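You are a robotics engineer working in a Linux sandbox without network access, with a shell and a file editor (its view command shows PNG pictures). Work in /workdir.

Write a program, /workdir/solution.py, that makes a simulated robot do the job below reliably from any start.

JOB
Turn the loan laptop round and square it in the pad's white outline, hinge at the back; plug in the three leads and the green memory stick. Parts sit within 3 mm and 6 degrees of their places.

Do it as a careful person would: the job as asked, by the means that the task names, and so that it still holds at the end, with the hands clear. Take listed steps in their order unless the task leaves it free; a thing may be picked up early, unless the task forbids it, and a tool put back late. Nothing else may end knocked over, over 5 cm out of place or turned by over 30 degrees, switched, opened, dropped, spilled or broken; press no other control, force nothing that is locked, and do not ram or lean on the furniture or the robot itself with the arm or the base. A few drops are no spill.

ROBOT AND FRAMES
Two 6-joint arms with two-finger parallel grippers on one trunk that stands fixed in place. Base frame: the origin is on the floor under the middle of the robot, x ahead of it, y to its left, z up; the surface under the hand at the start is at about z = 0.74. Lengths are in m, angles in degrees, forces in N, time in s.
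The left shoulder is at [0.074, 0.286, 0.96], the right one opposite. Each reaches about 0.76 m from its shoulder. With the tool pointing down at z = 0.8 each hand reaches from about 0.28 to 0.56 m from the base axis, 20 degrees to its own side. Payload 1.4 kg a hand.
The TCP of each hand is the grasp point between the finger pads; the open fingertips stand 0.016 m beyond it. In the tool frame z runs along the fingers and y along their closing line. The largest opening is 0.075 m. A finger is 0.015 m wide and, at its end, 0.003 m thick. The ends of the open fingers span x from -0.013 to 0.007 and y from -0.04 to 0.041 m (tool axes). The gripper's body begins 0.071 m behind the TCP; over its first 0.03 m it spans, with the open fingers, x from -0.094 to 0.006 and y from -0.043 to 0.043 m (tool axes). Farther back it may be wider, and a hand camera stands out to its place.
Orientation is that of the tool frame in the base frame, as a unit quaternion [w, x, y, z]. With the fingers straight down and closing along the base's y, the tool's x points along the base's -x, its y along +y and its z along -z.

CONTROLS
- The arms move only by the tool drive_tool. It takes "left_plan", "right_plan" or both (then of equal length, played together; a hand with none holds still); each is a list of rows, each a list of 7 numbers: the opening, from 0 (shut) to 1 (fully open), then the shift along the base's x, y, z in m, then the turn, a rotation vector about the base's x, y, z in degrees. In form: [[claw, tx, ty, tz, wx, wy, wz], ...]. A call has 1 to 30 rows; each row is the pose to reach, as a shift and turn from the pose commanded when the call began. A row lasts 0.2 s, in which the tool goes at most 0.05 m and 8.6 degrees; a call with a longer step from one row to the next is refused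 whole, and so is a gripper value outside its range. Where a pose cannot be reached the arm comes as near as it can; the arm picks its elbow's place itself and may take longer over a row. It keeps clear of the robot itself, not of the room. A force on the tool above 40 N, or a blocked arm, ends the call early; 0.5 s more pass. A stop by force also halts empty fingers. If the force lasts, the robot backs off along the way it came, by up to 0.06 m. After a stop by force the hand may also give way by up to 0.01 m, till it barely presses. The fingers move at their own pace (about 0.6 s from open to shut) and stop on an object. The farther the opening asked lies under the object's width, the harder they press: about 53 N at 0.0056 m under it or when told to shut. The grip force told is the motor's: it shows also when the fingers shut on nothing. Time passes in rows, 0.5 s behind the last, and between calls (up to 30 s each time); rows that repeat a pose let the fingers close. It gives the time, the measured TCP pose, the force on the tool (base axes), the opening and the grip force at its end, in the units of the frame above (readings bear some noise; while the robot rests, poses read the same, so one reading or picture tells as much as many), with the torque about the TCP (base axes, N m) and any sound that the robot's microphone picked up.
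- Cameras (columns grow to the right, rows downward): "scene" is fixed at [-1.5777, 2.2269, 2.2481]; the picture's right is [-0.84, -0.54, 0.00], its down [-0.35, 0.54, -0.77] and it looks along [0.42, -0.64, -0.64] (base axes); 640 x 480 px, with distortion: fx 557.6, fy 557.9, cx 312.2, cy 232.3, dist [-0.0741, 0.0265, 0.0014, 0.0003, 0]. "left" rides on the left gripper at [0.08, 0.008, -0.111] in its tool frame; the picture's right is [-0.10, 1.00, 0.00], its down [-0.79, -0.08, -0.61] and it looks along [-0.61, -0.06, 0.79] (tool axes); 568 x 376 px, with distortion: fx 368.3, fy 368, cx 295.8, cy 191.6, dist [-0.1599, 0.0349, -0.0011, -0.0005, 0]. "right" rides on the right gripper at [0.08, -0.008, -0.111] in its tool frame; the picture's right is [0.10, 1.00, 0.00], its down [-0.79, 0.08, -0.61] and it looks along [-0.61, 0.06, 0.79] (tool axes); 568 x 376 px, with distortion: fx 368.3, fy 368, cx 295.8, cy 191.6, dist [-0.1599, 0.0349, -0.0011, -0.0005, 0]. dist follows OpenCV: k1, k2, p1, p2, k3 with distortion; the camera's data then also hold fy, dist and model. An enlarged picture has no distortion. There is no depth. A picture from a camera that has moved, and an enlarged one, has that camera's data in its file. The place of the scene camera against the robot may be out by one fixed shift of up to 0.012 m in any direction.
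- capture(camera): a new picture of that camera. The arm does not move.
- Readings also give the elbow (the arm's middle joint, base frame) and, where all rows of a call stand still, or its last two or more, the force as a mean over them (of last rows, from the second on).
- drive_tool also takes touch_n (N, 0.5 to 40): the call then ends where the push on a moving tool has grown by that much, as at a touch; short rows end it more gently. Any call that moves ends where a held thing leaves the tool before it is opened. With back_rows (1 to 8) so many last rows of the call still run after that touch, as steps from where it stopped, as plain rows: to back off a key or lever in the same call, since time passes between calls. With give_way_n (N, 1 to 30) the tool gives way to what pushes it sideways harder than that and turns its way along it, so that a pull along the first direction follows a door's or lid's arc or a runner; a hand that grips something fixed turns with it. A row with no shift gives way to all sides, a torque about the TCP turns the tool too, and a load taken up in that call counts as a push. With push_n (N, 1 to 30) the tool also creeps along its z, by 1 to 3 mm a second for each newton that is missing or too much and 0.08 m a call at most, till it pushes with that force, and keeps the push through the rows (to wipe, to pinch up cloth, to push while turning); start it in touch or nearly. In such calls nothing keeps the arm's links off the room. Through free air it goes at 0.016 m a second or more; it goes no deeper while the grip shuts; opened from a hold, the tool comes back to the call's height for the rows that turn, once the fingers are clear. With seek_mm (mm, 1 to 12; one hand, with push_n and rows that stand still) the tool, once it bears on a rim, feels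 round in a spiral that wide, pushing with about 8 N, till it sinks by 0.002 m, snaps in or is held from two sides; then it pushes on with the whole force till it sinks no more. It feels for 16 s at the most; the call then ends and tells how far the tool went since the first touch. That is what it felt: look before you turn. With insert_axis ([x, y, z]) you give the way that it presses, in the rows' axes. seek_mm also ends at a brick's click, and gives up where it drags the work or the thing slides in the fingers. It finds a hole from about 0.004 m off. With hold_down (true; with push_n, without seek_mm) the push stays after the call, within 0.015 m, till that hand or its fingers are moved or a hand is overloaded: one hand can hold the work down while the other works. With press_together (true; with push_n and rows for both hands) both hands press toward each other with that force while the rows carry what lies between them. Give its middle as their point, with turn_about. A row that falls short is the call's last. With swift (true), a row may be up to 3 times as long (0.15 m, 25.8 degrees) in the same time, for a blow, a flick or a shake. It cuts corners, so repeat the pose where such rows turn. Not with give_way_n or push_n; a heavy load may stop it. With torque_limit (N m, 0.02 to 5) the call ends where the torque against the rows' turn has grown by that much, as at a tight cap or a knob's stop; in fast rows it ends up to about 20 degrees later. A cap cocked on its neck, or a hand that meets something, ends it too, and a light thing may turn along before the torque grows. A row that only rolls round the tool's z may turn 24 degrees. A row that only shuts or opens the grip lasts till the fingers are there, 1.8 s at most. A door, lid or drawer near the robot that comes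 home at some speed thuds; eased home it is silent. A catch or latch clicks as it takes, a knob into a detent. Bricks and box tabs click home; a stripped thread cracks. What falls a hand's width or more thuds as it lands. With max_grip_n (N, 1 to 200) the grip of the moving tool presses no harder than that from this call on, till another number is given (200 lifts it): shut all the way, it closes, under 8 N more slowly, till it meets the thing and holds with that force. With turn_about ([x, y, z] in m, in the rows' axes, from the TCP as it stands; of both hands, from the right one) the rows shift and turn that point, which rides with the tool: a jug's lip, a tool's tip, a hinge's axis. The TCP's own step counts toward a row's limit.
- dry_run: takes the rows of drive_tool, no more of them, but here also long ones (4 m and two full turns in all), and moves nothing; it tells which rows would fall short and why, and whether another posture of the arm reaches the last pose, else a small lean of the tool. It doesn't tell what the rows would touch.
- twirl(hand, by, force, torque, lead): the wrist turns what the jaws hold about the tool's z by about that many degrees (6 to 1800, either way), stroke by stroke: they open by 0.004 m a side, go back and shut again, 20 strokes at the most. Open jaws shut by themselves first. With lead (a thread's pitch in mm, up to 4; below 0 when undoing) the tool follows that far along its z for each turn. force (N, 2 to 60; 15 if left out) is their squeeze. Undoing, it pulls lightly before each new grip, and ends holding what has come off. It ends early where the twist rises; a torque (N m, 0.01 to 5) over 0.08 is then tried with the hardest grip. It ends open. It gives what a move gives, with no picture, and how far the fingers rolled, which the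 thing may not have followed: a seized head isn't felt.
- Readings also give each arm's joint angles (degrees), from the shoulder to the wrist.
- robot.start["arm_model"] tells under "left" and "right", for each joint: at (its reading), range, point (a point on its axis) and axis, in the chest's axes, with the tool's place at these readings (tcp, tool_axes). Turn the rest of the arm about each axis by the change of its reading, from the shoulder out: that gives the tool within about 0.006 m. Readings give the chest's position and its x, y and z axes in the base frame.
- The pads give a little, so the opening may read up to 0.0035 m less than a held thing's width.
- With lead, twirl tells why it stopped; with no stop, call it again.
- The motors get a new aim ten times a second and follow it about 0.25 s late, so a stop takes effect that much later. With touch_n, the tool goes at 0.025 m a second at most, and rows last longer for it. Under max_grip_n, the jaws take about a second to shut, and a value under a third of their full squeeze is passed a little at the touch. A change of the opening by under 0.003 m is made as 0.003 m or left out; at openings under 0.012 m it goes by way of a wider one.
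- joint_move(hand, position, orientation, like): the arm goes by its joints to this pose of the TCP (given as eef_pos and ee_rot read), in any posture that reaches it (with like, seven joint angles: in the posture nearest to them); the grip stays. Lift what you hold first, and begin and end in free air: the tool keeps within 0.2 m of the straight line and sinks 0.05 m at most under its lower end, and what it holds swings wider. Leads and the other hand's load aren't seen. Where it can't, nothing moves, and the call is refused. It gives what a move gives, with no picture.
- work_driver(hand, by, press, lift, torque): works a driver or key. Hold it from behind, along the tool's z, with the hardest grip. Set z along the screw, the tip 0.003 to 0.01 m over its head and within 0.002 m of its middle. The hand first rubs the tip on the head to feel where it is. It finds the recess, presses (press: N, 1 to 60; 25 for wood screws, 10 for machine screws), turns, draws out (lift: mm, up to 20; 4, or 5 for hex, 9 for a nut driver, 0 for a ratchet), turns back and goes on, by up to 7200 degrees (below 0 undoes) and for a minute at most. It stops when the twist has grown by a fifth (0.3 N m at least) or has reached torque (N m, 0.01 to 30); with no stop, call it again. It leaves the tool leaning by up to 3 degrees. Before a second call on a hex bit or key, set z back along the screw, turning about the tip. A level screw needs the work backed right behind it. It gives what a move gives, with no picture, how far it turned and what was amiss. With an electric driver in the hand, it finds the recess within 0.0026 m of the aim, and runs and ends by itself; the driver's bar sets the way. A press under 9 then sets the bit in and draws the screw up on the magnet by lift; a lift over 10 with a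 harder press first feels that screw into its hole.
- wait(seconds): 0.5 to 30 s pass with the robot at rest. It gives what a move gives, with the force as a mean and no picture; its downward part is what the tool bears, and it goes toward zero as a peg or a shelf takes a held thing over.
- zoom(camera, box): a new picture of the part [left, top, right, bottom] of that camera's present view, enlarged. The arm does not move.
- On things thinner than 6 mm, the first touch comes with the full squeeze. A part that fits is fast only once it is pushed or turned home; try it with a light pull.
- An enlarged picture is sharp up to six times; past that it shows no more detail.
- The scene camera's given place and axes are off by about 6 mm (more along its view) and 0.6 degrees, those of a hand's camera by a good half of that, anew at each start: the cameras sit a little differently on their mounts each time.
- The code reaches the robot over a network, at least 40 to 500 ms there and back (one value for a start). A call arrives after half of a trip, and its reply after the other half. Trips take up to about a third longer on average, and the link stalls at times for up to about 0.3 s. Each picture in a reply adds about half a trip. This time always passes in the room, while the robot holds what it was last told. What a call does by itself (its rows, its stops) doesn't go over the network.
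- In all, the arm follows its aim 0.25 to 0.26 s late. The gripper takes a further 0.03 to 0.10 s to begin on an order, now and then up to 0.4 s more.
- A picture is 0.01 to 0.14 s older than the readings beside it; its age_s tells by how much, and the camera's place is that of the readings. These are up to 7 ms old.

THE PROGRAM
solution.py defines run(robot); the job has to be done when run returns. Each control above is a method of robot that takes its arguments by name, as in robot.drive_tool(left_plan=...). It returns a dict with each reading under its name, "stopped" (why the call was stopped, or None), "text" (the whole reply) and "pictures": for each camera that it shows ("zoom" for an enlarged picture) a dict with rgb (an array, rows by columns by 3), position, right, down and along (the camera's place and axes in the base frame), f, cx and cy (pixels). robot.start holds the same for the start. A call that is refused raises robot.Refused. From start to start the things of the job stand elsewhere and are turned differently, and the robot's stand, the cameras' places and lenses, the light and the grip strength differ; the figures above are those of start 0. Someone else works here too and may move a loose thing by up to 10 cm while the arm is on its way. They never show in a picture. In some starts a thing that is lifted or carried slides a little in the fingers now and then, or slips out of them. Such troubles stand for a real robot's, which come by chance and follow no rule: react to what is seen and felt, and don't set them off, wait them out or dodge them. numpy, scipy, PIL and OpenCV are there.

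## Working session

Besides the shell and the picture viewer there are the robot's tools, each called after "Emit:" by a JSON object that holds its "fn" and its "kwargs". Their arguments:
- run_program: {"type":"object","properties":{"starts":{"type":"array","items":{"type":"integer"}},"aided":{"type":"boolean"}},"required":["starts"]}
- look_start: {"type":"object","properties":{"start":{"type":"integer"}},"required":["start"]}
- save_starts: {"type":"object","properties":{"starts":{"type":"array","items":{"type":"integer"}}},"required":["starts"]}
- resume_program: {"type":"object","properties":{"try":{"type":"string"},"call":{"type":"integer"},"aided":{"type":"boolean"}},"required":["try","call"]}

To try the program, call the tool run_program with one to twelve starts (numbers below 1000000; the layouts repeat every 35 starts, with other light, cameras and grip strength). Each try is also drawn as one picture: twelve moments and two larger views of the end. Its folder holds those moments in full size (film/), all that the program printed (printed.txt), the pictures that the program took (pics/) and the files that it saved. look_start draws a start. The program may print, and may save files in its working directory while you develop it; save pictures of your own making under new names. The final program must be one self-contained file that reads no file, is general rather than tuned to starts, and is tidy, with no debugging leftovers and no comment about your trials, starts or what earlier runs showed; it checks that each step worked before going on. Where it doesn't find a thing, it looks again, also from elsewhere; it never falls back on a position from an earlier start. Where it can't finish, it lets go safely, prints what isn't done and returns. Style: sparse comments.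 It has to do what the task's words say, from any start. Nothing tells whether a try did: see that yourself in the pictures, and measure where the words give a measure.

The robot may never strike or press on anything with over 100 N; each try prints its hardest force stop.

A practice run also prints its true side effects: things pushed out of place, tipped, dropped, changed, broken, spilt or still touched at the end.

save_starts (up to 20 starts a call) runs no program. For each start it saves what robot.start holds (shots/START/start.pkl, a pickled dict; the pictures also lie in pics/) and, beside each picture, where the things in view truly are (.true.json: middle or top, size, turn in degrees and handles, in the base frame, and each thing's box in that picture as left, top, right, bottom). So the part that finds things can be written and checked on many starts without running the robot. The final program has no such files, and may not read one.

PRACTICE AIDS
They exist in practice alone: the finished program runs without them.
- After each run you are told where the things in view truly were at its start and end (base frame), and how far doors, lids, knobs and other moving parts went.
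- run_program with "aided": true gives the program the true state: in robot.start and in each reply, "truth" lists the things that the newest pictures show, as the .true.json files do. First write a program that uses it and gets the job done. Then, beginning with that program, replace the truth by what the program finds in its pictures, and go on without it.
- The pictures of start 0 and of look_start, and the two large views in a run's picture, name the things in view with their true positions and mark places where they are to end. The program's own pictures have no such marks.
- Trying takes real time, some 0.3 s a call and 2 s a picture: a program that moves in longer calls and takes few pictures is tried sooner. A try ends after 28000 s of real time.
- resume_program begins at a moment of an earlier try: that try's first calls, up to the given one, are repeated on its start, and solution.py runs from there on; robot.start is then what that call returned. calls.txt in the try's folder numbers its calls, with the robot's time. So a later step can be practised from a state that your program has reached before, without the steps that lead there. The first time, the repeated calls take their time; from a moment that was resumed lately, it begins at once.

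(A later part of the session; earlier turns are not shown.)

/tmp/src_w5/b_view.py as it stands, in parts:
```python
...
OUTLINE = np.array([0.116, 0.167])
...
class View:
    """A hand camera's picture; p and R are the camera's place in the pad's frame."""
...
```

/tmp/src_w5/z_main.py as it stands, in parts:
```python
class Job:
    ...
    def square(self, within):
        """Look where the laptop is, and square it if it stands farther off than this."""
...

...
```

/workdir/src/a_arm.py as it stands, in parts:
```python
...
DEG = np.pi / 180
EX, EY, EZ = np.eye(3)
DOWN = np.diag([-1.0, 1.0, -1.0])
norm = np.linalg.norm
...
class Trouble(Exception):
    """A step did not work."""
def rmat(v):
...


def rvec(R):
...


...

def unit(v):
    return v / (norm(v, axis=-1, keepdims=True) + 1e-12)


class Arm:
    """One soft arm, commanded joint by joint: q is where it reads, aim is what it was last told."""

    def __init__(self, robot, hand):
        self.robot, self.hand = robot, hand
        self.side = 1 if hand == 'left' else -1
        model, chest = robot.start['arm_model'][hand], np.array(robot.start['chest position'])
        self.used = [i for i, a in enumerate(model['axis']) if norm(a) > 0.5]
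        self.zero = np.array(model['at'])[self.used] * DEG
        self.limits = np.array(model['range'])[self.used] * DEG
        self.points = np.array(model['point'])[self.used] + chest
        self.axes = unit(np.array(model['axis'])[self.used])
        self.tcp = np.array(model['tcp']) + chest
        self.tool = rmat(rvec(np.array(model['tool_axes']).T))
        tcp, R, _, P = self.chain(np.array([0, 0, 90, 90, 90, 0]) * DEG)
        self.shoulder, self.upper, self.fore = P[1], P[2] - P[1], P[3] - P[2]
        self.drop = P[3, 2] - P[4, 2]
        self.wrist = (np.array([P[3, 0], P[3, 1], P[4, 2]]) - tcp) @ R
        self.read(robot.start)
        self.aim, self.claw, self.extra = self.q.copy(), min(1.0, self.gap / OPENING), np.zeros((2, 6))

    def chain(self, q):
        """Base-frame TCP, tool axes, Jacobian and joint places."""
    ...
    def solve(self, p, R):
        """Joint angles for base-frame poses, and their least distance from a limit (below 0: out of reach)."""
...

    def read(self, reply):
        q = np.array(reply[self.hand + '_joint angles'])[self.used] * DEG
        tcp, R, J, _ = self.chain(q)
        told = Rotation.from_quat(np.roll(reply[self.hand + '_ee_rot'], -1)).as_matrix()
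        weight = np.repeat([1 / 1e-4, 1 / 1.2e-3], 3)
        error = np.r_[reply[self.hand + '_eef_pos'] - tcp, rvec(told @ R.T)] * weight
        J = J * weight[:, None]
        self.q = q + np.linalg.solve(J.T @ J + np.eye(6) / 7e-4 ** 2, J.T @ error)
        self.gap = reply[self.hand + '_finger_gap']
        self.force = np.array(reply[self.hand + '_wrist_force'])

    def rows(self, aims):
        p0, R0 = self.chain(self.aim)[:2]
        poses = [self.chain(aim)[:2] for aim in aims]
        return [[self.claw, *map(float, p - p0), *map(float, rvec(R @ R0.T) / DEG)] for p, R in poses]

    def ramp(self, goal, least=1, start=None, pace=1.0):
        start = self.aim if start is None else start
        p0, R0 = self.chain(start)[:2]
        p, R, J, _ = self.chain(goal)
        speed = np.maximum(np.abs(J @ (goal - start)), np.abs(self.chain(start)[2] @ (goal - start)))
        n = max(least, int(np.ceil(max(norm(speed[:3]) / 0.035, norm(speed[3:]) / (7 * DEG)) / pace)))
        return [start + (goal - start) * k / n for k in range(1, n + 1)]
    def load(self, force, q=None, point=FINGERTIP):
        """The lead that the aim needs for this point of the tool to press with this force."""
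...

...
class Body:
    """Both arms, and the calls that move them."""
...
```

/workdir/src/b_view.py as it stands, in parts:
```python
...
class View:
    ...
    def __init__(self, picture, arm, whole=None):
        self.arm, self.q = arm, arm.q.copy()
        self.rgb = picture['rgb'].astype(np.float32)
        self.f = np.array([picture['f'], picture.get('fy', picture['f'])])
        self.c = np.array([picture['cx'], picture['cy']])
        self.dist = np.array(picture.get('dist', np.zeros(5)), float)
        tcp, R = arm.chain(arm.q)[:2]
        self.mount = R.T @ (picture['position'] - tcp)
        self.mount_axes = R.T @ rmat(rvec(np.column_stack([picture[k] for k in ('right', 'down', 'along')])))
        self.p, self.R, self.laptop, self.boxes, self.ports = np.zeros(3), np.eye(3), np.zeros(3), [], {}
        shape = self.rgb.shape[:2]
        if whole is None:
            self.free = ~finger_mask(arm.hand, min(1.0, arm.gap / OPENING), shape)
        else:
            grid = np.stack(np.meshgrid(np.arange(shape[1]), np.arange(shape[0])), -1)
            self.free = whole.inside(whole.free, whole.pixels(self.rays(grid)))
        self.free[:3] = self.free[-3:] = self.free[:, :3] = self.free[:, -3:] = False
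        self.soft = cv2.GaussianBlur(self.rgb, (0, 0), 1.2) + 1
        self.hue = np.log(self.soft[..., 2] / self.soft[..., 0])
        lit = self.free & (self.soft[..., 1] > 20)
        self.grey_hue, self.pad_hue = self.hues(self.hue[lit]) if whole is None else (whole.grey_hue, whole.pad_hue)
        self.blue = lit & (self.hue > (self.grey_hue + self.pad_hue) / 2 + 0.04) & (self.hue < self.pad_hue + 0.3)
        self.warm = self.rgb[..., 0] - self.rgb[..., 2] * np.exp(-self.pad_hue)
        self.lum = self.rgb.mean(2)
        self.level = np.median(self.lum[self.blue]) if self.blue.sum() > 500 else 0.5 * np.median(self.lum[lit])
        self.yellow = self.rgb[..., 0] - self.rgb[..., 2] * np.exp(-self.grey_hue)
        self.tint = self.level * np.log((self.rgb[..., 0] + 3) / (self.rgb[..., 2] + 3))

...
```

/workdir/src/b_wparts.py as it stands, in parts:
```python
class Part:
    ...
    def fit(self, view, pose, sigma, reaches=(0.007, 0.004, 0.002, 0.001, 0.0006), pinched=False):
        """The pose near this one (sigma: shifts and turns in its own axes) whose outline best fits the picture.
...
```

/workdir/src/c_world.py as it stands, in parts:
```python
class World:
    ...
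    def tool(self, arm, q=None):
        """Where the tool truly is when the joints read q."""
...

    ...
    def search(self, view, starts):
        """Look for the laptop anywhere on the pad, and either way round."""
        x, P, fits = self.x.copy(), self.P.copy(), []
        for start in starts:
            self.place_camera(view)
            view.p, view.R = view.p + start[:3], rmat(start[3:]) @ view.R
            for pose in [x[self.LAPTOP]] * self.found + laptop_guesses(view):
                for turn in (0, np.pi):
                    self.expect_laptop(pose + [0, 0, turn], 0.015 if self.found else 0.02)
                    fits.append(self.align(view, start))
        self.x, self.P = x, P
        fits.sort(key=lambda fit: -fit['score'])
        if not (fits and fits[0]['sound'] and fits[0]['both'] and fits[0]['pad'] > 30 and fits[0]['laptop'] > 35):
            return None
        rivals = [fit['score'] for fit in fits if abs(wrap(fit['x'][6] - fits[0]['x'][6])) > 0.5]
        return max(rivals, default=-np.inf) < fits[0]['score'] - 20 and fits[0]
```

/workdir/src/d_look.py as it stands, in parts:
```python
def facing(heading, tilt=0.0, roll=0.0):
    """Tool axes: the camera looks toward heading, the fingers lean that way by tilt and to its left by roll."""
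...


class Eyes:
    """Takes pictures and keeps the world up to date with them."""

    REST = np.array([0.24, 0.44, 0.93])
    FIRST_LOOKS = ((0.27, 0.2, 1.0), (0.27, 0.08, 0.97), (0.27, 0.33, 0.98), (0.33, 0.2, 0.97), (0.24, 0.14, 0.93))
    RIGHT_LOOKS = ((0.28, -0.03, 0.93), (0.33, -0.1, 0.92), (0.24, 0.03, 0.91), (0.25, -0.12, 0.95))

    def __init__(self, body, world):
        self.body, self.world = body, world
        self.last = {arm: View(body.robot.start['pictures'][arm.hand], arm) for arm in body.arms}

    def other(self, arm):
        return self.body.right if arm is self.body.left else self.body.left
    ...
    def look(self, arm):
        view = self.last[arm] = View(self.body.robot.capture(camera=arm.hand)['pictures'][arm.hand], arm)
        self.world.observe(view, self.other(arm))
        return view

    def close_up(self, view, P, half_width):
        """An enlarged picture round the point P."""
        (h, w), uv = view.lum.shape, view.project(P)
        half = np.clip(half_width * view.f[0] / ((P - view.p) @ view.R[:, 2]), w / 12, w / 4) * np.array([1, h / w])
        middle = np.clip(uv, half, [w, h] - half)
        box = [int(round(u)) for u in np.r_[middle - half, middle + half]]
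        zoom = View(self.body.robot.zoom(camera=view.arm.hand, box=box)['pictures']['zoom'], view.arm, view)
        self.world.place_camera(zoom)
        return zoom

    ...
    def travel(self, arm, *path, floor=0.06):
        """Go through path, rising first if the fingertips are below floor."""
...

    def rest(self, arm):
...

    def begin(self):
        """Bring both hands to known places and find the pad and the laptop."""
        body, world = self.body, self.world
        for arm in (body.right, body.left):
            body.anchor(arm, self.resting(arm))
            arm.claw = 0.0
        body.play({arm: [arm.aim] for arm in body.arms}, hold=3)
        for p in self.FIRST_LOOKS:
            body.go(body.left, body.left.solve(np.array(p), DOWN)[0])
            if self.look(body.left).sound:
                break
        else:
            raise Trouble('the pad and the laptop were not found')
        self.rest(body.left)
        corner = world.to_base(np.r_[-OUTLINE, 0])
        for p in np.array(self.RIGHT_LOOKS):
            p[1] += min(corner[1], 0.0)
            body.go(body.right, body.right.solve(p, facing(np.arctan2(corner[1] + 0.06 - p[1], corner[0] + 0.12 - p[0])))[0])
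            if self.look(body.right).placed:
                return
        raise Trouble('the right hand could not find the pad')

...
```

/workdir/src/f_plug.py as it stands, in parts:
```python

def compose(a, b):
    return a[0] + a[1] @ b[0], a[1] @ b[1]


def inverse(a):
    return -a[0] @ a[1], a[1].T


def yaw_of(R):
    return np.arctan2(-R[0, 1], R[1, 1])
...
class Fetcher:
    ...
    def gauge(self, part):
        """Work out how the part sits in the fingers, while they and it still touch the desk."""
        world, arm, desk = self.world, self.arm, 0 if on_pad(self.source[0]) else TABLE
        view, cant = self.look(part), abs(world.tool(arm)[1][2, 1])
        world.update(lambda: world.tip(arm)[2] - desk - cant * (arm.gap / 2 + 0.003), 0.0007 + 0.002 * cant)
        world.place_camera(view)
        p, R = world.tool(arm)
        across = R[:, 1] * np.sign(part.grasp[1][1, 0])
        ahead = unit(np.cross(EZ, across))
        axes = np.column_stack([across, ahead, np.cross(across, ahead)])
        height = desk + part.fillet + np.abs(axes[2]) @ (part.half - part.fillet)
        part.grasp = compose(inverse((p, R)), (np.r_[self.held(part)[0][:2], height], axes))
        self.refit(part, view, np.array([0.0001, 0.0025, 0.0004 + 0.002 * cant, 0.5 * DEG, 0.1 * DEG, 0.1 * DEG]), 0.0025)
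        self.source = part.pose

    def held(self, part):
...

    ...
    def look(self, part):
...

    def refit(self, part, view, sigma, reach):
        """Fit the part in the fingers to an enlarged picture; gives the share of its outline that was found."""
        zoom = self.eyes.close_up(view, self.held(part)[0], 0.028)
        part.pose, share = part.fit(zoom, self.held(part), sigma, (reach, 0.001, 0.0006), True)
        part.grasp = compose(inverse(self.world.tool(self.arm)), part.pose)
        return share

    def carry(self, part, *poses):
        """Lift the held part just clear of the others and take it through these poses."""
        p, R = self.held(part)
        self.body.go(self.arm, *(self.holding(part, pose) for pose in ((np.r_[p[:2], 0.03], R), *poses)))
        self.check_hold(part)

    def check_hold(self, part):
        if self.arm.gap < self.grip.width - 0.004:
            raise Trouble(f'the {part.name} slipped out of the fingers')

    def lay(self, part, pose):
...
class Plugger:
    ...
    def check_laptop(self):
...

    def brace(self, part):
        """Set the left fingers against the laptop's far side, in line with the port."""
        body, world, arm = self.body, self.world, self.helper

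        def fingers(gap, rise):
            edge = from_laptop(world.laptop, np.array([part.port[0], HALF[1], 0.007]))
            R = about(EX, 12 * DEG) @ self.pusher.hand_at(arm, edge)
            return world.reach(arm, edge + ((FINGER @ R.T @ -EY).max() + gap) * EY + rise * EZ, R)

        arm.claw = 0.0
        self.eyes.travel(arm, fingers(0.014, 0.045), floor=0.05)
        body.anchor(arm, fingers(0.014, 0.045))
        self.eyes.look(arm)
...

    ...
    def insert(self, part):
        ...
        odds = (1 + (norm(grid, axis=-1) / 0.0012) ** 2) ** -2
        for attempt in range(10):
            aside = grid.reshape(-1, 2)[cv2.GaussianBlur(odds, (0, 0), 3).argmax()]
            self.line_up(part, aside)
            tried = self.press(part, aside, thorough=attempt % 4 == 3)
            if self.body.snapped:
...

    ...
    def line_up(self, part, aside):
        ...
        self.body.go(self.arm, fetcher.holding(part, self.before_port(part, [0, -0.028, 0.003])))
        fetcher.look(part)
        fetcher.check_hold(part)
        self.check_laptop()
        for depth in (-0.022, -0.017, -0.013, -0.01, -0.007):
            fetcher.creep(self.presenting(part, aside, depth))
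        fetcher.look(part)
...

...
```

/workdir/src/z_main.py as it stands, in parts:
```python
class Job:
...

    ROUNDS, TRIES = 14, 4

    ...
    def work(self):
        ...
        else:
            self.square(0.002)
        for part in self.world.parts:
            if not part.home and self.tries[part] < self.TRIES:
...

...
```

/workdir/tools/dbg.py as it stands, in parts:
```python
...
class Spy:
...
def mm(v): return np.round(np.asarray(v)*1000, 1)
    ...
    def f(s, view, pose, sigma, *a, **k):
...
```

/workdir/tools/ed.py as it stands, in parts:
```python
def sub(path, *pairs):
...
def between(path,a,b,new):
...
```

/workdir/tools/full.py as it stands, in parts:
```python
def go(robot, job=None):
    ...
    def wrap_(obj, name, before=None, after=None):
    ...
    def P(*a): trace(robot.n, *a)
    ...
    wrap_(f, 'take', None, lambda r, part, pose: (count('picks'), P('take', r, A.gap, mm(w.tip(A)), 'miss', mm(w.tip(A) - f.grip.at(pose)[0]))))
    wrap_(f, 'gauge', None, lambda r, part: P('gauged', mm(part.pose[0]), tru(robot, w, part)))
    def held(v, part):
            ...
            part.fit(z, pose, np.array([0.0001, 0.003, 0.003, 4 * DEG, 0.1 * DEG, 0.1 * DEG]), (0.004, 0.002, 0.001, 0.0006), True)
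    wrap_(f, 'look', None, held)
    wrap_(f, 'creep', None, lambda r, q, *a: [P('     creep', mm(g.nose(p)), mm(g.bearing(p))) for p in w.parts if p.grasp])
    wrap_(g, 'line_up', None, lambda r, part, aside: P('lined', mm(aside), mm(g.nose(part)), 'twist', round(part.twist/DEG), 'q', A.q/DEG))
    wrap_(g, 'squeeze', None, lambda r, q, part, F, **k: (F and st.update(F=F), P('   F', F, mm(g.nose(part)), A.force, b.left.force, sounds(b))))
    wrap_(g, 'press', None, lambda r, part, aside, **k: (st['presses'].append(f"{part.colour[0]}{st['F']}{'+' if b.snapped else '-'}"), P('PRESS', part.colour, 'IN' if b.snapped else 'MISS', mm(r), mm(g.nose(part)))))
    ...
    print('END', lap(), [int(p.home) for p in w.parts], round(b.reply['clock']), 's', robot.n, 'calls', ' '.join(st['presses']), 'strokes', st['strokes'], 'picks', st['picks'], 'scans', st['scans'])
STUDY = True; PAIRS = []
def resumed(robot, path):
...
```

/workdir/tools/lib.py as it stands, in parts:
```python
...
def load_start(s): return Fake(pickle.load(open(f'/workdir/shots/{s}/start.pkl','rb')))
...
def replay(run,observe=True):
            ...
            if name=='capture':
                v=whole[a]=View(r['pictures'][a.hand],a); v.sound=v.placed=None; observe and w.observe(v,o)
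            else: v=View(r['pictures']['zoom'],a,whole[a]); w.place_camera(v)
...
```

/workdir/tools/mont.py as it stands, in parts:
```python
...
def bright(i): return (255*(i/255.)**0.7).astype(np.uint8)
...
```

View /tmp/a.png

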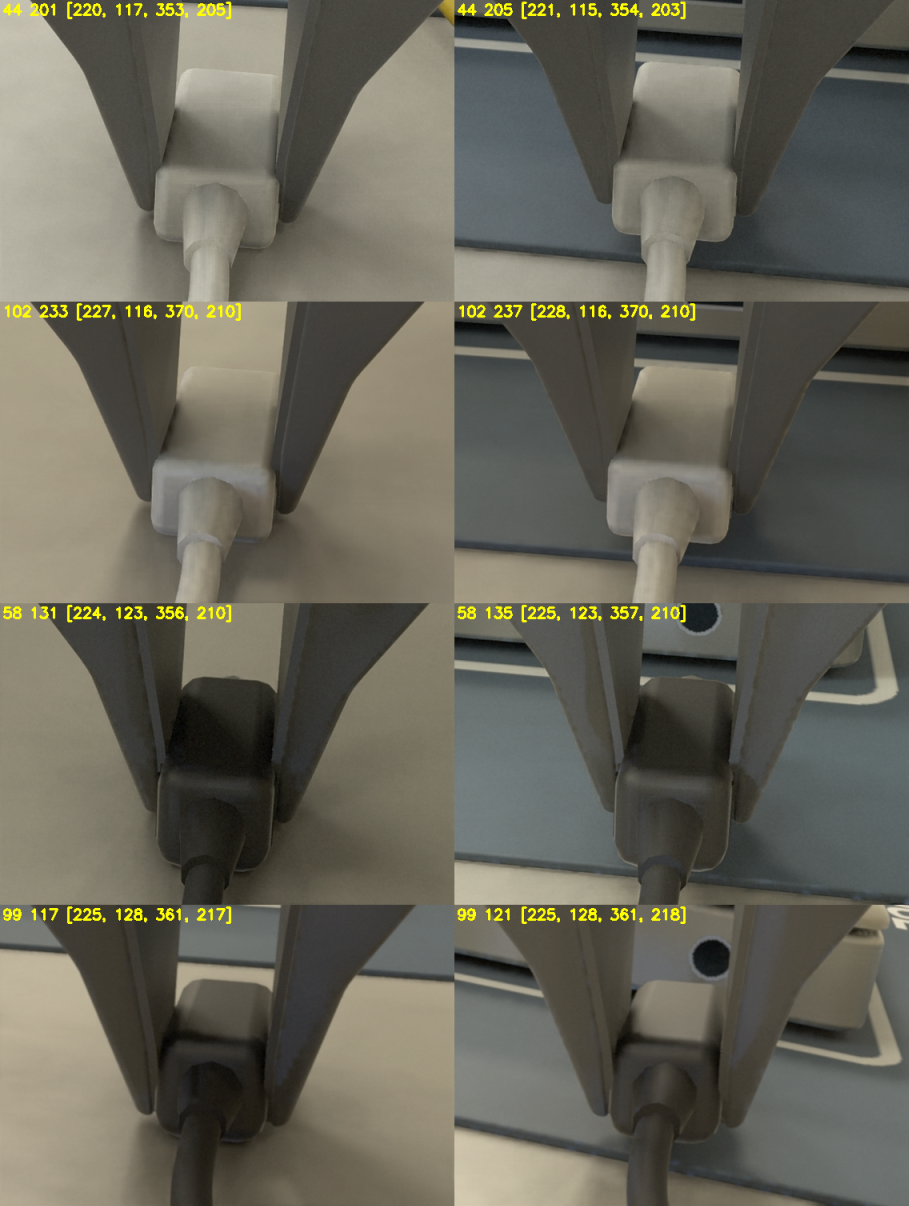

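```bash
cd /workdir && for c in black yellow white green; do for s in 44 48 51 58 73 99 102 115; do grep "PRESS $c IN" runs/027_start$s/trace.txt | sed "s/^/$s /; s/  */ /g"; done; done | paste - - | column -t -s$'\t'
cat > /tmp/t2.py <<'E'
from lib import *
ims=[]
for s,calls in ((48,(178,182)),):
    log=pickle.load(open(f'runs/027_start{s}/log.pkl','rb'))
    for c in (177,181,188,208):
        name,kw,r=log[c]; im=bright(r['pictures']['right']['rgb'][:,:,::-1].astype(np.float32))[100:250,210:370][::-1,::-1].copy()
        im=cv2.resize(im,None,fx=3,fy=3,interpolation=cv2.INTER_CUBIC); cv2.putText(im,f'{s} {c} {r["right_finger_gap"]}',(3,18),0,0.6,(0,255,255),2); ims.append(im)
        for y in range(0,450,50): im[y,::4]=(0,0,255)
cv2.imwrite('/tmp/a.png',np.hstack(ims[:3]))
E
./py /tmp/t2.py
```

```text
Traceback (most recent call last):
  File "/tmp/t2.py", line 7, in <module>
    im=cv2.resize(im,None,fx=3,fy=3,interpolation=cv2.INTER_CUBIC); cv2.putText(im,f'{s} {c} {r["right_finger_gap"]}',(3,18),0,0.6,(0,255,255),2); ims.append(im)
                                                                                              ~^^^^^^^^^^^^^^^^^^^^
KeyError: 'right_finger_gap'bash: column: command not found
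```

View /tmp/a.png

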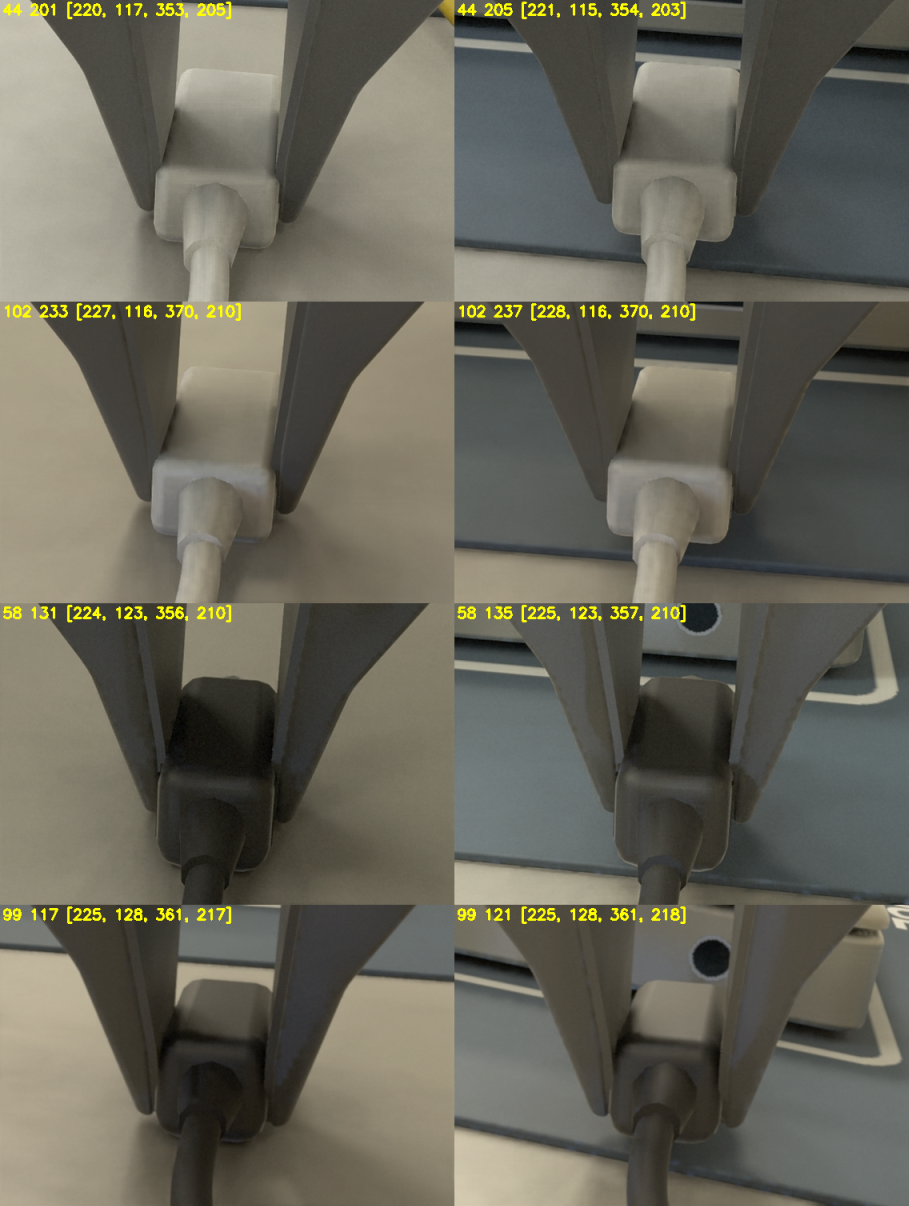

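```bash
cd /workdir && for c in black yellow white green; do for s in 44 48 51 58 73 99 102 115; do grep "PRESS $c IN" runs/027_start$s/trace.txt | sed "s/^/$s /; s/  */ /g"; done; done | paste - - 
sed -i 's/ {r\["right_finger_gap"\]}//' /tmp/t2.py; ./py /tmp/t2.py
```

```text
44 121 PRESS black IN [0.1 0. ] [-0.2 10.3 0.8]	48 145 PRESS black IN [ 0.7 -0.2] [0.2 9.7 1.3]
58 154 PRESS black IN [-0.5 0.1] [-0.5 14.8 0.7]	99 140 PRESS black IN [-0.5 0.1] [ 0.9 10.5 1.9]
102 128 PRESS black IN [1.3 1. ] [ 0.5 11.9 1.4]	115 123 PRESS black IN [-0.5 0.3] [ 0.7 10.9 0.6]
44 174 PRESS yellow IN [-0.1 1.1] [ 0. 14.7 0.6]	48 203 PRESS yellow IN [0.1 1. ] [ 0.2 14.9 1.1]
51 199 PRESS yellow IN [-0.1 0.4] [-0.3 14.7 0.2]	58 201 PRESS yellow IN [ 0.2 -0.2] [ 0.1 13.5 -0.3]
73 171 PRESS yellow IN [0.4 1. ] [ 0.4 14.9 1. ]	99 199 PRESS yellow IN [-0.7 0.8] [-1. 15. 0.5]
102 206 PRESS yellow IN [0.2 0.8] [ 0.3 15.2 0.5]	115 183 PRESS yellow IN [0.4 0.9] [ 0.4 14.9 0.3]
44 228 PRESS white IN [0.4 1.3] [0.6 6.9 1.4]	48 256 PRESS white IN [0.3 0.9] [0.5 6.5 1.2]
51 248 PRESS white IN [1. 0.7] [0.3 6.8 0.4]	58 252 PRESS white IN [0.4 0.9] [-0. 7.1 0.5]
73 226 PRESS white IN [0.6 0.9] [1.1 6.1 0.4]	99 249 PRESS white IN [-0.3 0.7] [-0.6 8.1 0.3]
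102 258 PRESS white IN [0.5 0.9] [0.5 7.5 0.7]	115 236 PRESS white IN [-0. 1.] [ 0.9 9.1 -0.1]
44 285 PRESS green IN [0.3 0.8] [-0.4 10.8 0.3]	48 306 PRESS green IN [-0.3 0.6] [-0.1 10.9 0.4]
51 314 PRESS green IN [-0. 1.2] [0.8 8.8 0.8]	58 318 PRESS green IN [-0.5 1.5] [-0.2 9.5 1. ]
73 465 PRESS green IN [0.3 0.5] [ 0.2 9.5 -0. ]	99 300 PRESS green IN [-0.8 0.5] [-0.6 10. 0. ]
102 311 PRESS green IN [0.6 0.8] [ 0.2 10.6 0.2]	115 303 PRESS green IN [0.3 1.1] [ 0.9 10.4 0.5]
```

View /tmp/a.png

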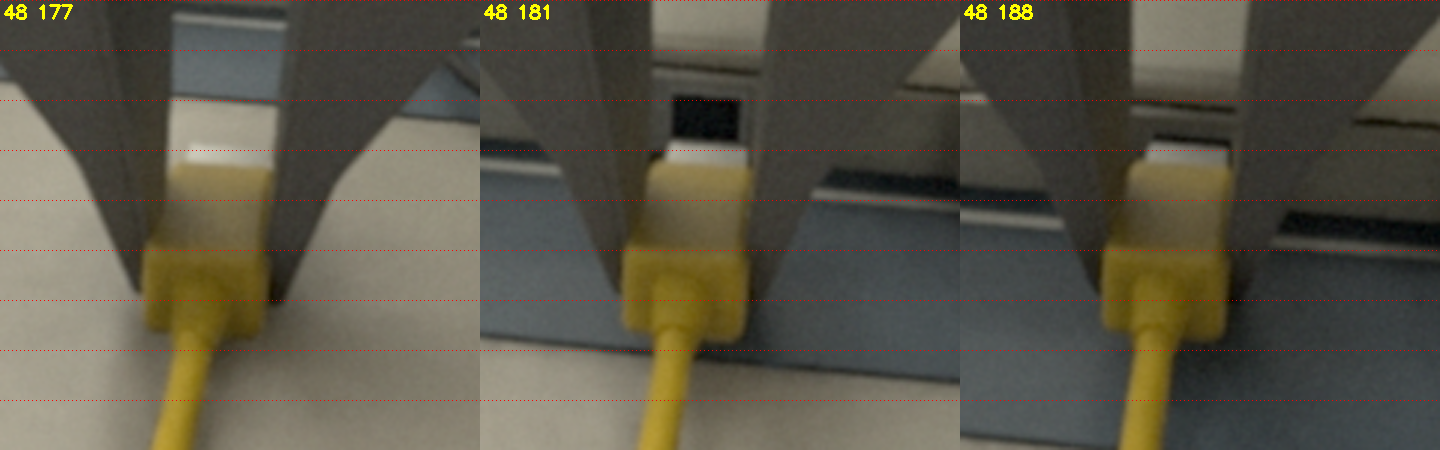

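```bash
cd /workdir && cat > /tmp/t3.py <<'E'
from lib import *
np.set_printoptions(precision=2)
for s in (44,48,51,58,73,99,102,115):
    out=[];m0={}
    for i,name,kw,r,v,b,w in replay(f'027_start{s}',False):
        if v is None: continue
        a=v.arm
        if a not in m0: m0[a]=View(b.robot.start['pictures'][a.hand],Arm(b.robot,a.hand))
        d=(v.mount-m0[a].mount)*1000; t=rvec(v.mount_axes@m0[a].mount_axes.T)/DEG
        out.append(norm(d))
        if norm(d)>0.5 or norm(t)>0.2: print(s,i,name,a.hand,d,t,r['pictures'][list(r['pictures'])[0]].get('age_s'))
    print(s,'median',np.median(out),len(out))
print(r.keys())
E
./py /tmp/t3.py 2>&1 | tail -50
```

```text
58 258 zoom right [ 0.29  0.07 -0.46] [ 0.03 -0.02  0.  ] 0.042
58 272 capture right [ 0.14  0.32 -0.51] [ 0.   -0.05  0.15] 0.05
58 273 zoom right [ 0.18  0.4  -0.48] [ 0.   -0.05  0.19] 0.039
58 323 capture right [ 0.35  0.08 -0.42] [ 0.03 -0.08 -0.03] 0.03
58 324 zoom right [ 0.35  0.08 -0.42] [ 0.03 -0.08 -0.03] 0.035
58 333 capture right [ 0.8   0.13 -0.75] [ 0.11  0.1  -0.03] 0.029
58 334 zoom right [ 0.85  0.05 -0.74] [ 0.12  0.12 -0.03] 0.027
58 335 zoom right [ 0.85  0.05 -0.74] [ 0.12  0.12 -0.03] 0.045
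58 336 zoom right [ 0.85  0.05 -0.74] [ 0.12  0.12 -0.03] 0.047
58 337 zoom right [ 0.85  0.05 -0.74] [ 0.12  0.12 -0.03] 0.026
58 median 0.4924160239921448 64
73 187 capture right [-0.41 -0.44 -0.04] [ 0.09 -0.   -0.06] 0.113
73 250 capture right [-0.35  0.39 -0.45] [ 0.12  0.01 -0.06] 0.107
73 261 capture right [0.3  0.52 0.45] [0.12 0.06 0.15] 0.122
73 262 zoom right [0.31 0.62 0.67] [0.13 0.03 0.21] 0.106
73 445 zoom right [-0.21 -0.51  0.13] [ 0.16  0.05 -0.16] 0.127
73 median 0.3230883237239377 80
99 109 capture right [ 0.23 -0.16  0.29] [ 0.15 -0.12 -0.11] 0.037
99 110 zoom right [ 0.22 -0.26  0.29] [ 0.15 -0.13 -0.12] 0.021
99 116 capture right [ 0.16  0.09 -0.27] [ 0.15 -0.11 -0.1 ] 0.032
99 117 zoom right [ 0.16  0.09 -0.27] [ 0.15 -0.11 -0.1 ] 0.029
99 120 capture right [-0.03 -0.14  0.08] [ 0.17 -0.09 -0.09] 0.035
99 121 zoom right [-0.03 -0.14  0.08] [ 0.17 -0.09 -0.08] 0.047
99 151 capture right [-0.14  0.22 -0.03] [ 0.14 -0.08 -0.13] 0.048
99 152 zoom right [-0.14  0.22 -0.03] [ 0.15 -0.09 -0.13] 0.046
99 165 capture right [ 0.04 -0.19 -0.01] [ 0.16 -0.15 -0.12] 0.043
99 166 zoom right [ 0.04 -0.19 -0.01] [ 0.16 -0.15 -0.13] 0.021
99 218 capture right [-0.17 -0.23 -0.  ] [ 0.14 -0.12 -0.14] 0.034
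99 219 zoom right [-0.16 -0.33 -0.01] [ 0.14 -0.12 -0.15] 0.022
99 229 capture right [ 0.18 -0.12 -0.23] [ 0.18 -0.12 -0.03] 0.016
99 230 zoom right [ 0.18 -0.12 -0.23] [ 0.18 -0.12 -0.03] 0.038
99 268 capture right [-0.12 -0.13 -0.14] [ 0.15 -0.07 -0.2 ] 0.046
99 269 zoom right [-0.12 -0.13 -0.14] [ 0.14 -0.07 -0.22] 0.048
99 279 capture right [-0.33 -0.84  0.26] [ 0.41 -0.23 -0.14] 0.02
99 280 zoom right [-0.33 -0.84  0.26] [ 0.43 -0.24 -0.13] 0.045
99 median 0.2556144153699549 63
102 25 capture left [-0.4   0.1   0.34] [-0.09 -0.06  0.05] 0.025
102 109 capture right [-0.33 -0.07  0.39] [-0.05 -0.08  0.01] 0.038
102 154 capture right [-0.15  0.18  0.5 ] [-0.08 -0.08  0.  ] 0.049
102 155 zoom right [-0.15  0.18  0.5 ] [-0.08 -0.08  0.  ] 0.036
102 165 capture right [-0.33  0.39  0.42] [-0.08 -0.07  0.04] 0.026
102 186 capture right [0.11 0.26 0.44] [-0.06 -0.09  0.02] 0.044
102 278 zoom right [-0.2  -0.15  0.45] [-0.02 -0.1  -0.06] 0.026
102 median 0.29361664253689906 61
115 66 capture right [ 0.05 -0.47  0.27] [-0.09  0.1   0.  ] 0.03
115 199 capture right [-0.4   0.32 -0.11] [-0.07  0.12 -0.05] 0.045
115 280 capture right [-0.06 -0.17  0.5 ] [-0.07 -0.01 -0.01] 0.049
115 281 zoom right [-0.06 -0.17  0.5 ] [-0.06 -0.02 -0.  ] 0.046
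115 median 0.24501778140235364 64
dict_keys(['stopped', 'text', 'clock', 'left_eef_pos', 'left_ee_rot', 'left_wrist_force', 'left_mean force', 'left_torque', 'left_finger_gap', 'left_gripper_force', 'left_joint angles', 'left_elbow', 'right_eef_pos', 'right_ee_rot', 'right_wrist_force', 'right_mean force', 'right_torque', 'right_finger_gap', 'right_gripper_force', 'right_joint angles', 'right_elbow', "right joints allow a turn about the tool's z of", 'chest position', 'chest axes', 'truth', 'pictures'])
```

```bash
cd /workdir && ./py /tmp/t3.py 2>&1 | grep "^48" | head -30;  cat > /tmp/t4.py <<'E'
from lib import *
log=pickle.load(open('runs/027_start48/log.pkl','rb'))
for c in range(179,184):
    name,kw,r=log[c]; p=r.get('pictures') or {}
    print(c,name,r.get('clock'),r.get('right_eef_pos'),kw.get('box'),[(k,np.round(np.array(v['position'])*1000,1),v['f'],v['cx'],v['cy']) for k,v in p.items()])
print(log[181][2].keys(), log[182][2].keys()); print(log[181][2]['text'][:600])
E
./py /tmp/t4.py
```

```text
48 67 capture right [0.15 0.59 0.02] [0.1  0.15 0.02] 0.05
48 156 capture right [-0.63 -0.11 -0.14] [ 0.12 -0.07 -0.05] 0.03
48 157 zoom right [-0.63 -0.11 -0.14] [ 0.12 -0.07 -0.05] 0.047
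48 160 capture left [-0.33  0.19  0.55] [-0.02 -0.04 -0.06] 0.043
48 181 capture right [1.12 0.18 1.95] [-0.2   0.17  0.1 ] 0.046
48 182 zoom right [1.12 0.18 1.95] [-0.2   0.17  0.1 ] 0.039
48 188 capture right [0.15 0.5  0.19] [-0.02  0.11  0.03] 0.028
48 208 capture right [0.13 0.38 0.39] [-0.04  0.04  0.01] 0.051
48 209 zoom right [0.13 0.38 0.39] [-0.04  0.04  0.01] 0.044
48 316 capture right [-0.6  -0.14  0.22] [-0.03  0.06  0.09] 0.025
48 median 0.3472061473031248 67
179 drive_tool 317.1 [0.4961, -0.0848, 0.7796] None []
180 drive_tool 318.7 [0.5021, -0.0783, 0.772] None []
181 capture None None None [('right', array([ 505.5, -206.2,  819.3]), 368.3, 295.8, 191.6)]
182 zoom None None [228, 128, 367, 220] [('zoom', array([ 505.5, -206.2,  819.3]), 1490.2, 276.8, 260.4)]
183 drive_tool 321.5 [0.4965, -0.0735, 0.7708] None []
dict_keys(['stopped', 'text', 'taken', 'truth', 'pictures']) dict_keys(['stopped', 'text', '4.05 times; it has an f, cx and cy of its own', 'truth', 'pictures'])
taken
```

```bash
cd /workdir && cp -r src /tmp/src_w6 && cat > /tmp/ed1.py <<'E'
from ed import *
sub('src/a_arm.py',
("""def unit(v):
    return v / (norm(v, axis=-1, keepdims=True) + 1e-12)
""","""def unit(v):
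    return v / (norm(v, axis=-1, keepdims=True) + 1e-12)


def compose(a, b):
    return a[0] + a[1] @ b[0], a[1] @ b[1]


def inverse(a):
    return -a[0] @ a[1], a[1].T


def camera_of(picture):
    return np.array(picture['position']), rmat(rvec(np.column_stack([picture[k] for k in ('right', 'down', 'along')])))
"""),
("""        self.read(robot.start)
        self.aim,""","""        self.read(robot.start)
        self.mount = self.mounting(robot.start['pictures'][hand])
        self.aim,"""))
between('src/a_arm.py',"    def read(self, reply):","    def rows(self, aims):",'''    def read(self, reply):
        self.q = np.array(reply[self.hand + '_joint angles'])[self.used] * DEG
        self.gap = reply[self.hand + '_finger_gap']
        self.force = np.array(reply[self.hand + '_wrist_force'])
        self.refine(reply[self.hand + '_eef_pos'], Rotation.from_quat(np.roll(reply[self.hand + '_ee_rot'], -1)).as_matrix())

    def refine(self, told_tcp, told_axes):
        """Bring the joint angles into line with a reading of the tool's pose."""
        tcp, R, J, _ = self.chain(self.q)
        weight = np.repeat([1 / 1e-4, 1 / 1.2e-3], 3)
        error, J = np.r_[told_tcp - tcp, rvec(told_axes @ R.T)] * weight, J * weight[:, None]
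        self.q = self.q + np.linalg.solve(J.T @ J + np.eye(6) / 7e-4 ** 2, J.T @ error)

    def mounting(self, picture):
        return compose(inverse(self.chain(self.q)[:2]), camera_of(picture))

    def catch_up(self, picture):
        """The soft joints may creep on after a move; the camera's place tells how far."""
        if norm(self.mounting(picture)[0] - self.mount[0]) > 0.0005:
            self.refine(*compose(camera_of(picture), inverse(self.mount)))

''')
sub('src/b_view.py',
("""        tcp, R = arm.chain(arm.q)[:2]
        self.mount = R.T @ (picture['position'] - tcp)
        self.mount_axes = R.T @ rmat(rvec(np.column_stack([picture[k] for k in ('right', 'down', 'along')])))
""","""        self.mount, self.mount_axes = arm.mounting(picture)
"""),
("""        self.arm, self.q = arm, arm.q.copy()
""","""        arm.catch_up(picture)
        self.arm, self.q = arm, arm.q.copy()
"""))
sub('src/c_world.py',
('''"""Look for the laptop anywhere on the pad, and either way round."""''','''"""Look for the laptop anywhere on the pad; once it has been found, it is known which way round it lies."""'''),
("""                for turn in (0, np.pi):
""","""                for turn in (np.pi * np.round((x[6] - pose[2]) / np.pi),) if self.found else (0, np.pi):
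"""),
("fits[0]['score'] - 20 and fits[0]","fits[0]['score'] - 30 and fits[0]"))
sub('src/d_look.py',
("""        for p in self.FIRST_LOOKS:
            body.go(body.left, body.left.solve(np.array(p), DOWN)[0])
""","""        for heading, p in itertools.product((0, 25 * DEG, -25 * DEG), np.array(self.FIRST_LOOKS)):
            body.go(body.left, body.left.solve(p, facing(heading))[0])
"""),
("(0.27, 0.2, 1.0), (0.27, 0.08, 0.97), (0.27, 0.33, 0.98), (0.33, 0.2, 0.97), (0.24, 0.14, 0.93))",
 "(0.27, 0.2, 1.0), (0.27, 0.08, 0.97), (0.27, 0.33, 0.98), (0.33, 0.2, 0.97), (0.3, 0.44, 0.97))"))
sub('src/f_plug.py',
("""def compose(a, b):
    return a[0] + a[1] @ b[0], a[1] @ b[1]


def inverse(a):
    return -a[0] @ a[1], a[1].T


""",""),
("""        self.refit(part, view, np.array([0.0001, 0.0025, 0.0004 + 0.002 * cant, 0.5 * DEG, 0.1 * DEG, 0.1 * DEG]), 0.0025)
        self.source = part.pose
""","""        sigma = np.array([0.0001, 0.0025, 0.0004 + 0.002 * cant, 0.5 * DEG, 0.1 * DEG, 0.1 * DEG])
        self.source = self.fit_held(part, view, sigma, 0.0025)[0]
        part.grasp = compose(inverse(world.tool(arm)), self.source)

    def follow_slide(self, part, view):
        \"\"\"Gauge the part anew if the picture shows that it has slid in the fingers.\"\"\"
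        sigma, tip = np.array([0.0001, 0.002, 0.003, 4 * DEG, 0.1 * DEG, 0.1 * DEG]), (part.half[1] + part.nose) * EY
        pose, share = self.fit_held(part, view, sigma, 0.005, 0.0025)
        p, R = compose(inverse(self.held(part)), pose)
        if share > 0.75 and norm(p + R @ tip - tip) > 0.0018:
            part.grasp = compose(part.grasp, (p, R))
"""),
("""            raise Trouble(f'the {part.name} slipped out of the fingers')
""","""            part.whereabouts = self.held(part)[0]
            raise Trouble(f'the {part.name} slipped out of the fingers')
"""),
("""        fetcher.look(part)
        fetcher.check_hold(part)
        self.check_laptop()
""","""        fetcher.check_hold(part)
        fetcher.follow_slide(part, fetcher.look(part))
        self.check_laptop()
"""),
("for attempt in range(10):","for attempt in range(6):"),
("thorough=attempt % 4 == 3","thorough=attempt % 3 == 2"),
("""        arm.claw = 0.0
        self.eyes.travel(arm, fingers(0.014, 0.045), floor=0.05)
""","""        if world.tool(self.arm)[0][1] > -OUTLINE[1]:
            self.eyes.rest(self.arm)
        arm.claw = 0.0
        self.eyes.travel(arm, fingers(0.014, 0.045), floor=0.05)
"""))
between('src/f_plug.py',"    def refit(self, part, view, sigma, reach):","    def carry(self, part, *poses):",'''    def fit_held(self, part, view, sigma, *reaches):
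        """The pose of the part in the fingers as an enlarged picture shows it, and the share of its outline found."""
        zoom = self.eyes.close_up(view, self.held(part)[0], 0.028)
        return part.fit(zoom, self.held(part), sigma, (*reaches, 0.001, 0.0006), True)

''')
sub('src/z_main.py',("ROUNDS, TRIES = 14, 4","ROUNDS, TRIES = 20, 5"),("""            self.square(0.002)
        for""","""            self.square(0.002)
        for"""),("""        self.square(0.002)
        self.plugger.inspect""","""        self.square(0.0016)
        self.plugger.inspect"""))
sub('tools/full.py',("STUDY = True","STUDY = False"),("P('gauged', mm(part.pose[0])","P('gauged', mm(f.source[0])"),
("    wrap_(f, 'look', None, held)\n","    wrap_(f, 'look', None, held)\n    def slid0(part, v): st['g'] = part.grasp\n    wrap_(f, 'follow_slide', slid0, lambda r, part, v: part.grasp is not st['g'] and (st['presses'].append('SLIDE'), P('SLIDE', mm(part.grasp[0] - st['g'][0]))))\n"))
E
cat tools/ed.py; ./py /tmp/ed1.py && ./mk && grep -n "part.pose\|\.force" src/*.py
```

```text
def sub(path, *pairs):
    s=open(path).read()
    for a,b in pairs:
        assert s.count(a)==1,(path,a,s.count(a))
        s=s.replace(a,b)
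    open(path,'w').write(s)
def between(path,a,b,new):
    s=open(path).read(); i=s.index(a); j=s.index(b,i) if b else len(s); open(path,'w').write(s[:i]+new+s[j:])
src/a_arm.py:131:        self.force = np.array(reply[self.hand + '_wrist_force'])
src/c_world.py:162:        view.boxes = [part.box(part.pose or part.seat(self.laptop)) for part in self.parts if part.pose or part.home]
src/e_push.py:38:        self.contact, self.out, self.force, self.twist, slants = np.array(rows).transpose(1, 0, 2)
src/e_push.py:100:        force = rz(pose[2]) @ self.force[k] - 0.6 * norm(self.force[k]) * max(R[:, 2] @ out, 0) * EZ
src/f_plug.py:167:        part.pose = self.held(part)
src/f_plug.py:197:        part.pose = part.grasp = None
```

```bash
cd /workdir && cat > /tmp/ed2.py <<'E'
from ed import *
sub('src/b_view.py',("        arm.catch_up(picture)\n",""))
sub('src/a_arm.py',("        self.force = np.array(reply[self.hand + '_wrist_force'])\n",""))
sub('src/d_look.py',
("""        view = self.last[arm] = View(self.body.robot.capture(camera=arm.hand)['pictures'][arm.hand], arm)
""","""        picture = self.body.robot.capture(camera=arm.hand)['pictures'][arm.hand]
        arm.catch_up(picture)
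        view = self.last[arm] = View(picture, arm)
"""),
("""        zoom = View(self.body.robot.zoom(camera=view.arm.hand, box=box)['pictures']['zoom'], view.arm, view)
""","""        picture = self.body.robot.zoom(camera=view.arm.hand, box=box)['pictures']['zoom']
        view.arm.catch_up(picture)
        zoom = View(picture, view.arm, view)
"""))
sub('tools/full.py',("A.force, b.left.force","np.array(b.reply['right_wrist_force']), np.array(b.reply['left_wrist_force'])"))
E
./py /tmp/ed2.py && ./mk && cat > /tmp/t5.py <<'E'
from lib import *
import os
for s in sorted(map(int,os.listdir('shots')))[:3]:
    b=Body(load_start(s))
    print([[round(b.left.solve(np.array(p),facing(h*DEG))[1]/DEG) for p in Eyes.FIRST_LOOKS] for h in (0,25,-25)])
E
./py /tmp/t5.py
```

```text
[[8, 13, 12, 13, 14], [8, 14, 12, 14, 14], [8, 13, 12, 13, 14]]
[[8, 13, 12, 13, 14], [8, 14, 12, 14, 14], [8, 12, 12, 13, 14]]
[[8, 13, 12, 13, 14], [8, 14, 12, 14, 14], [8, 12, 12, 13, 14]]
```

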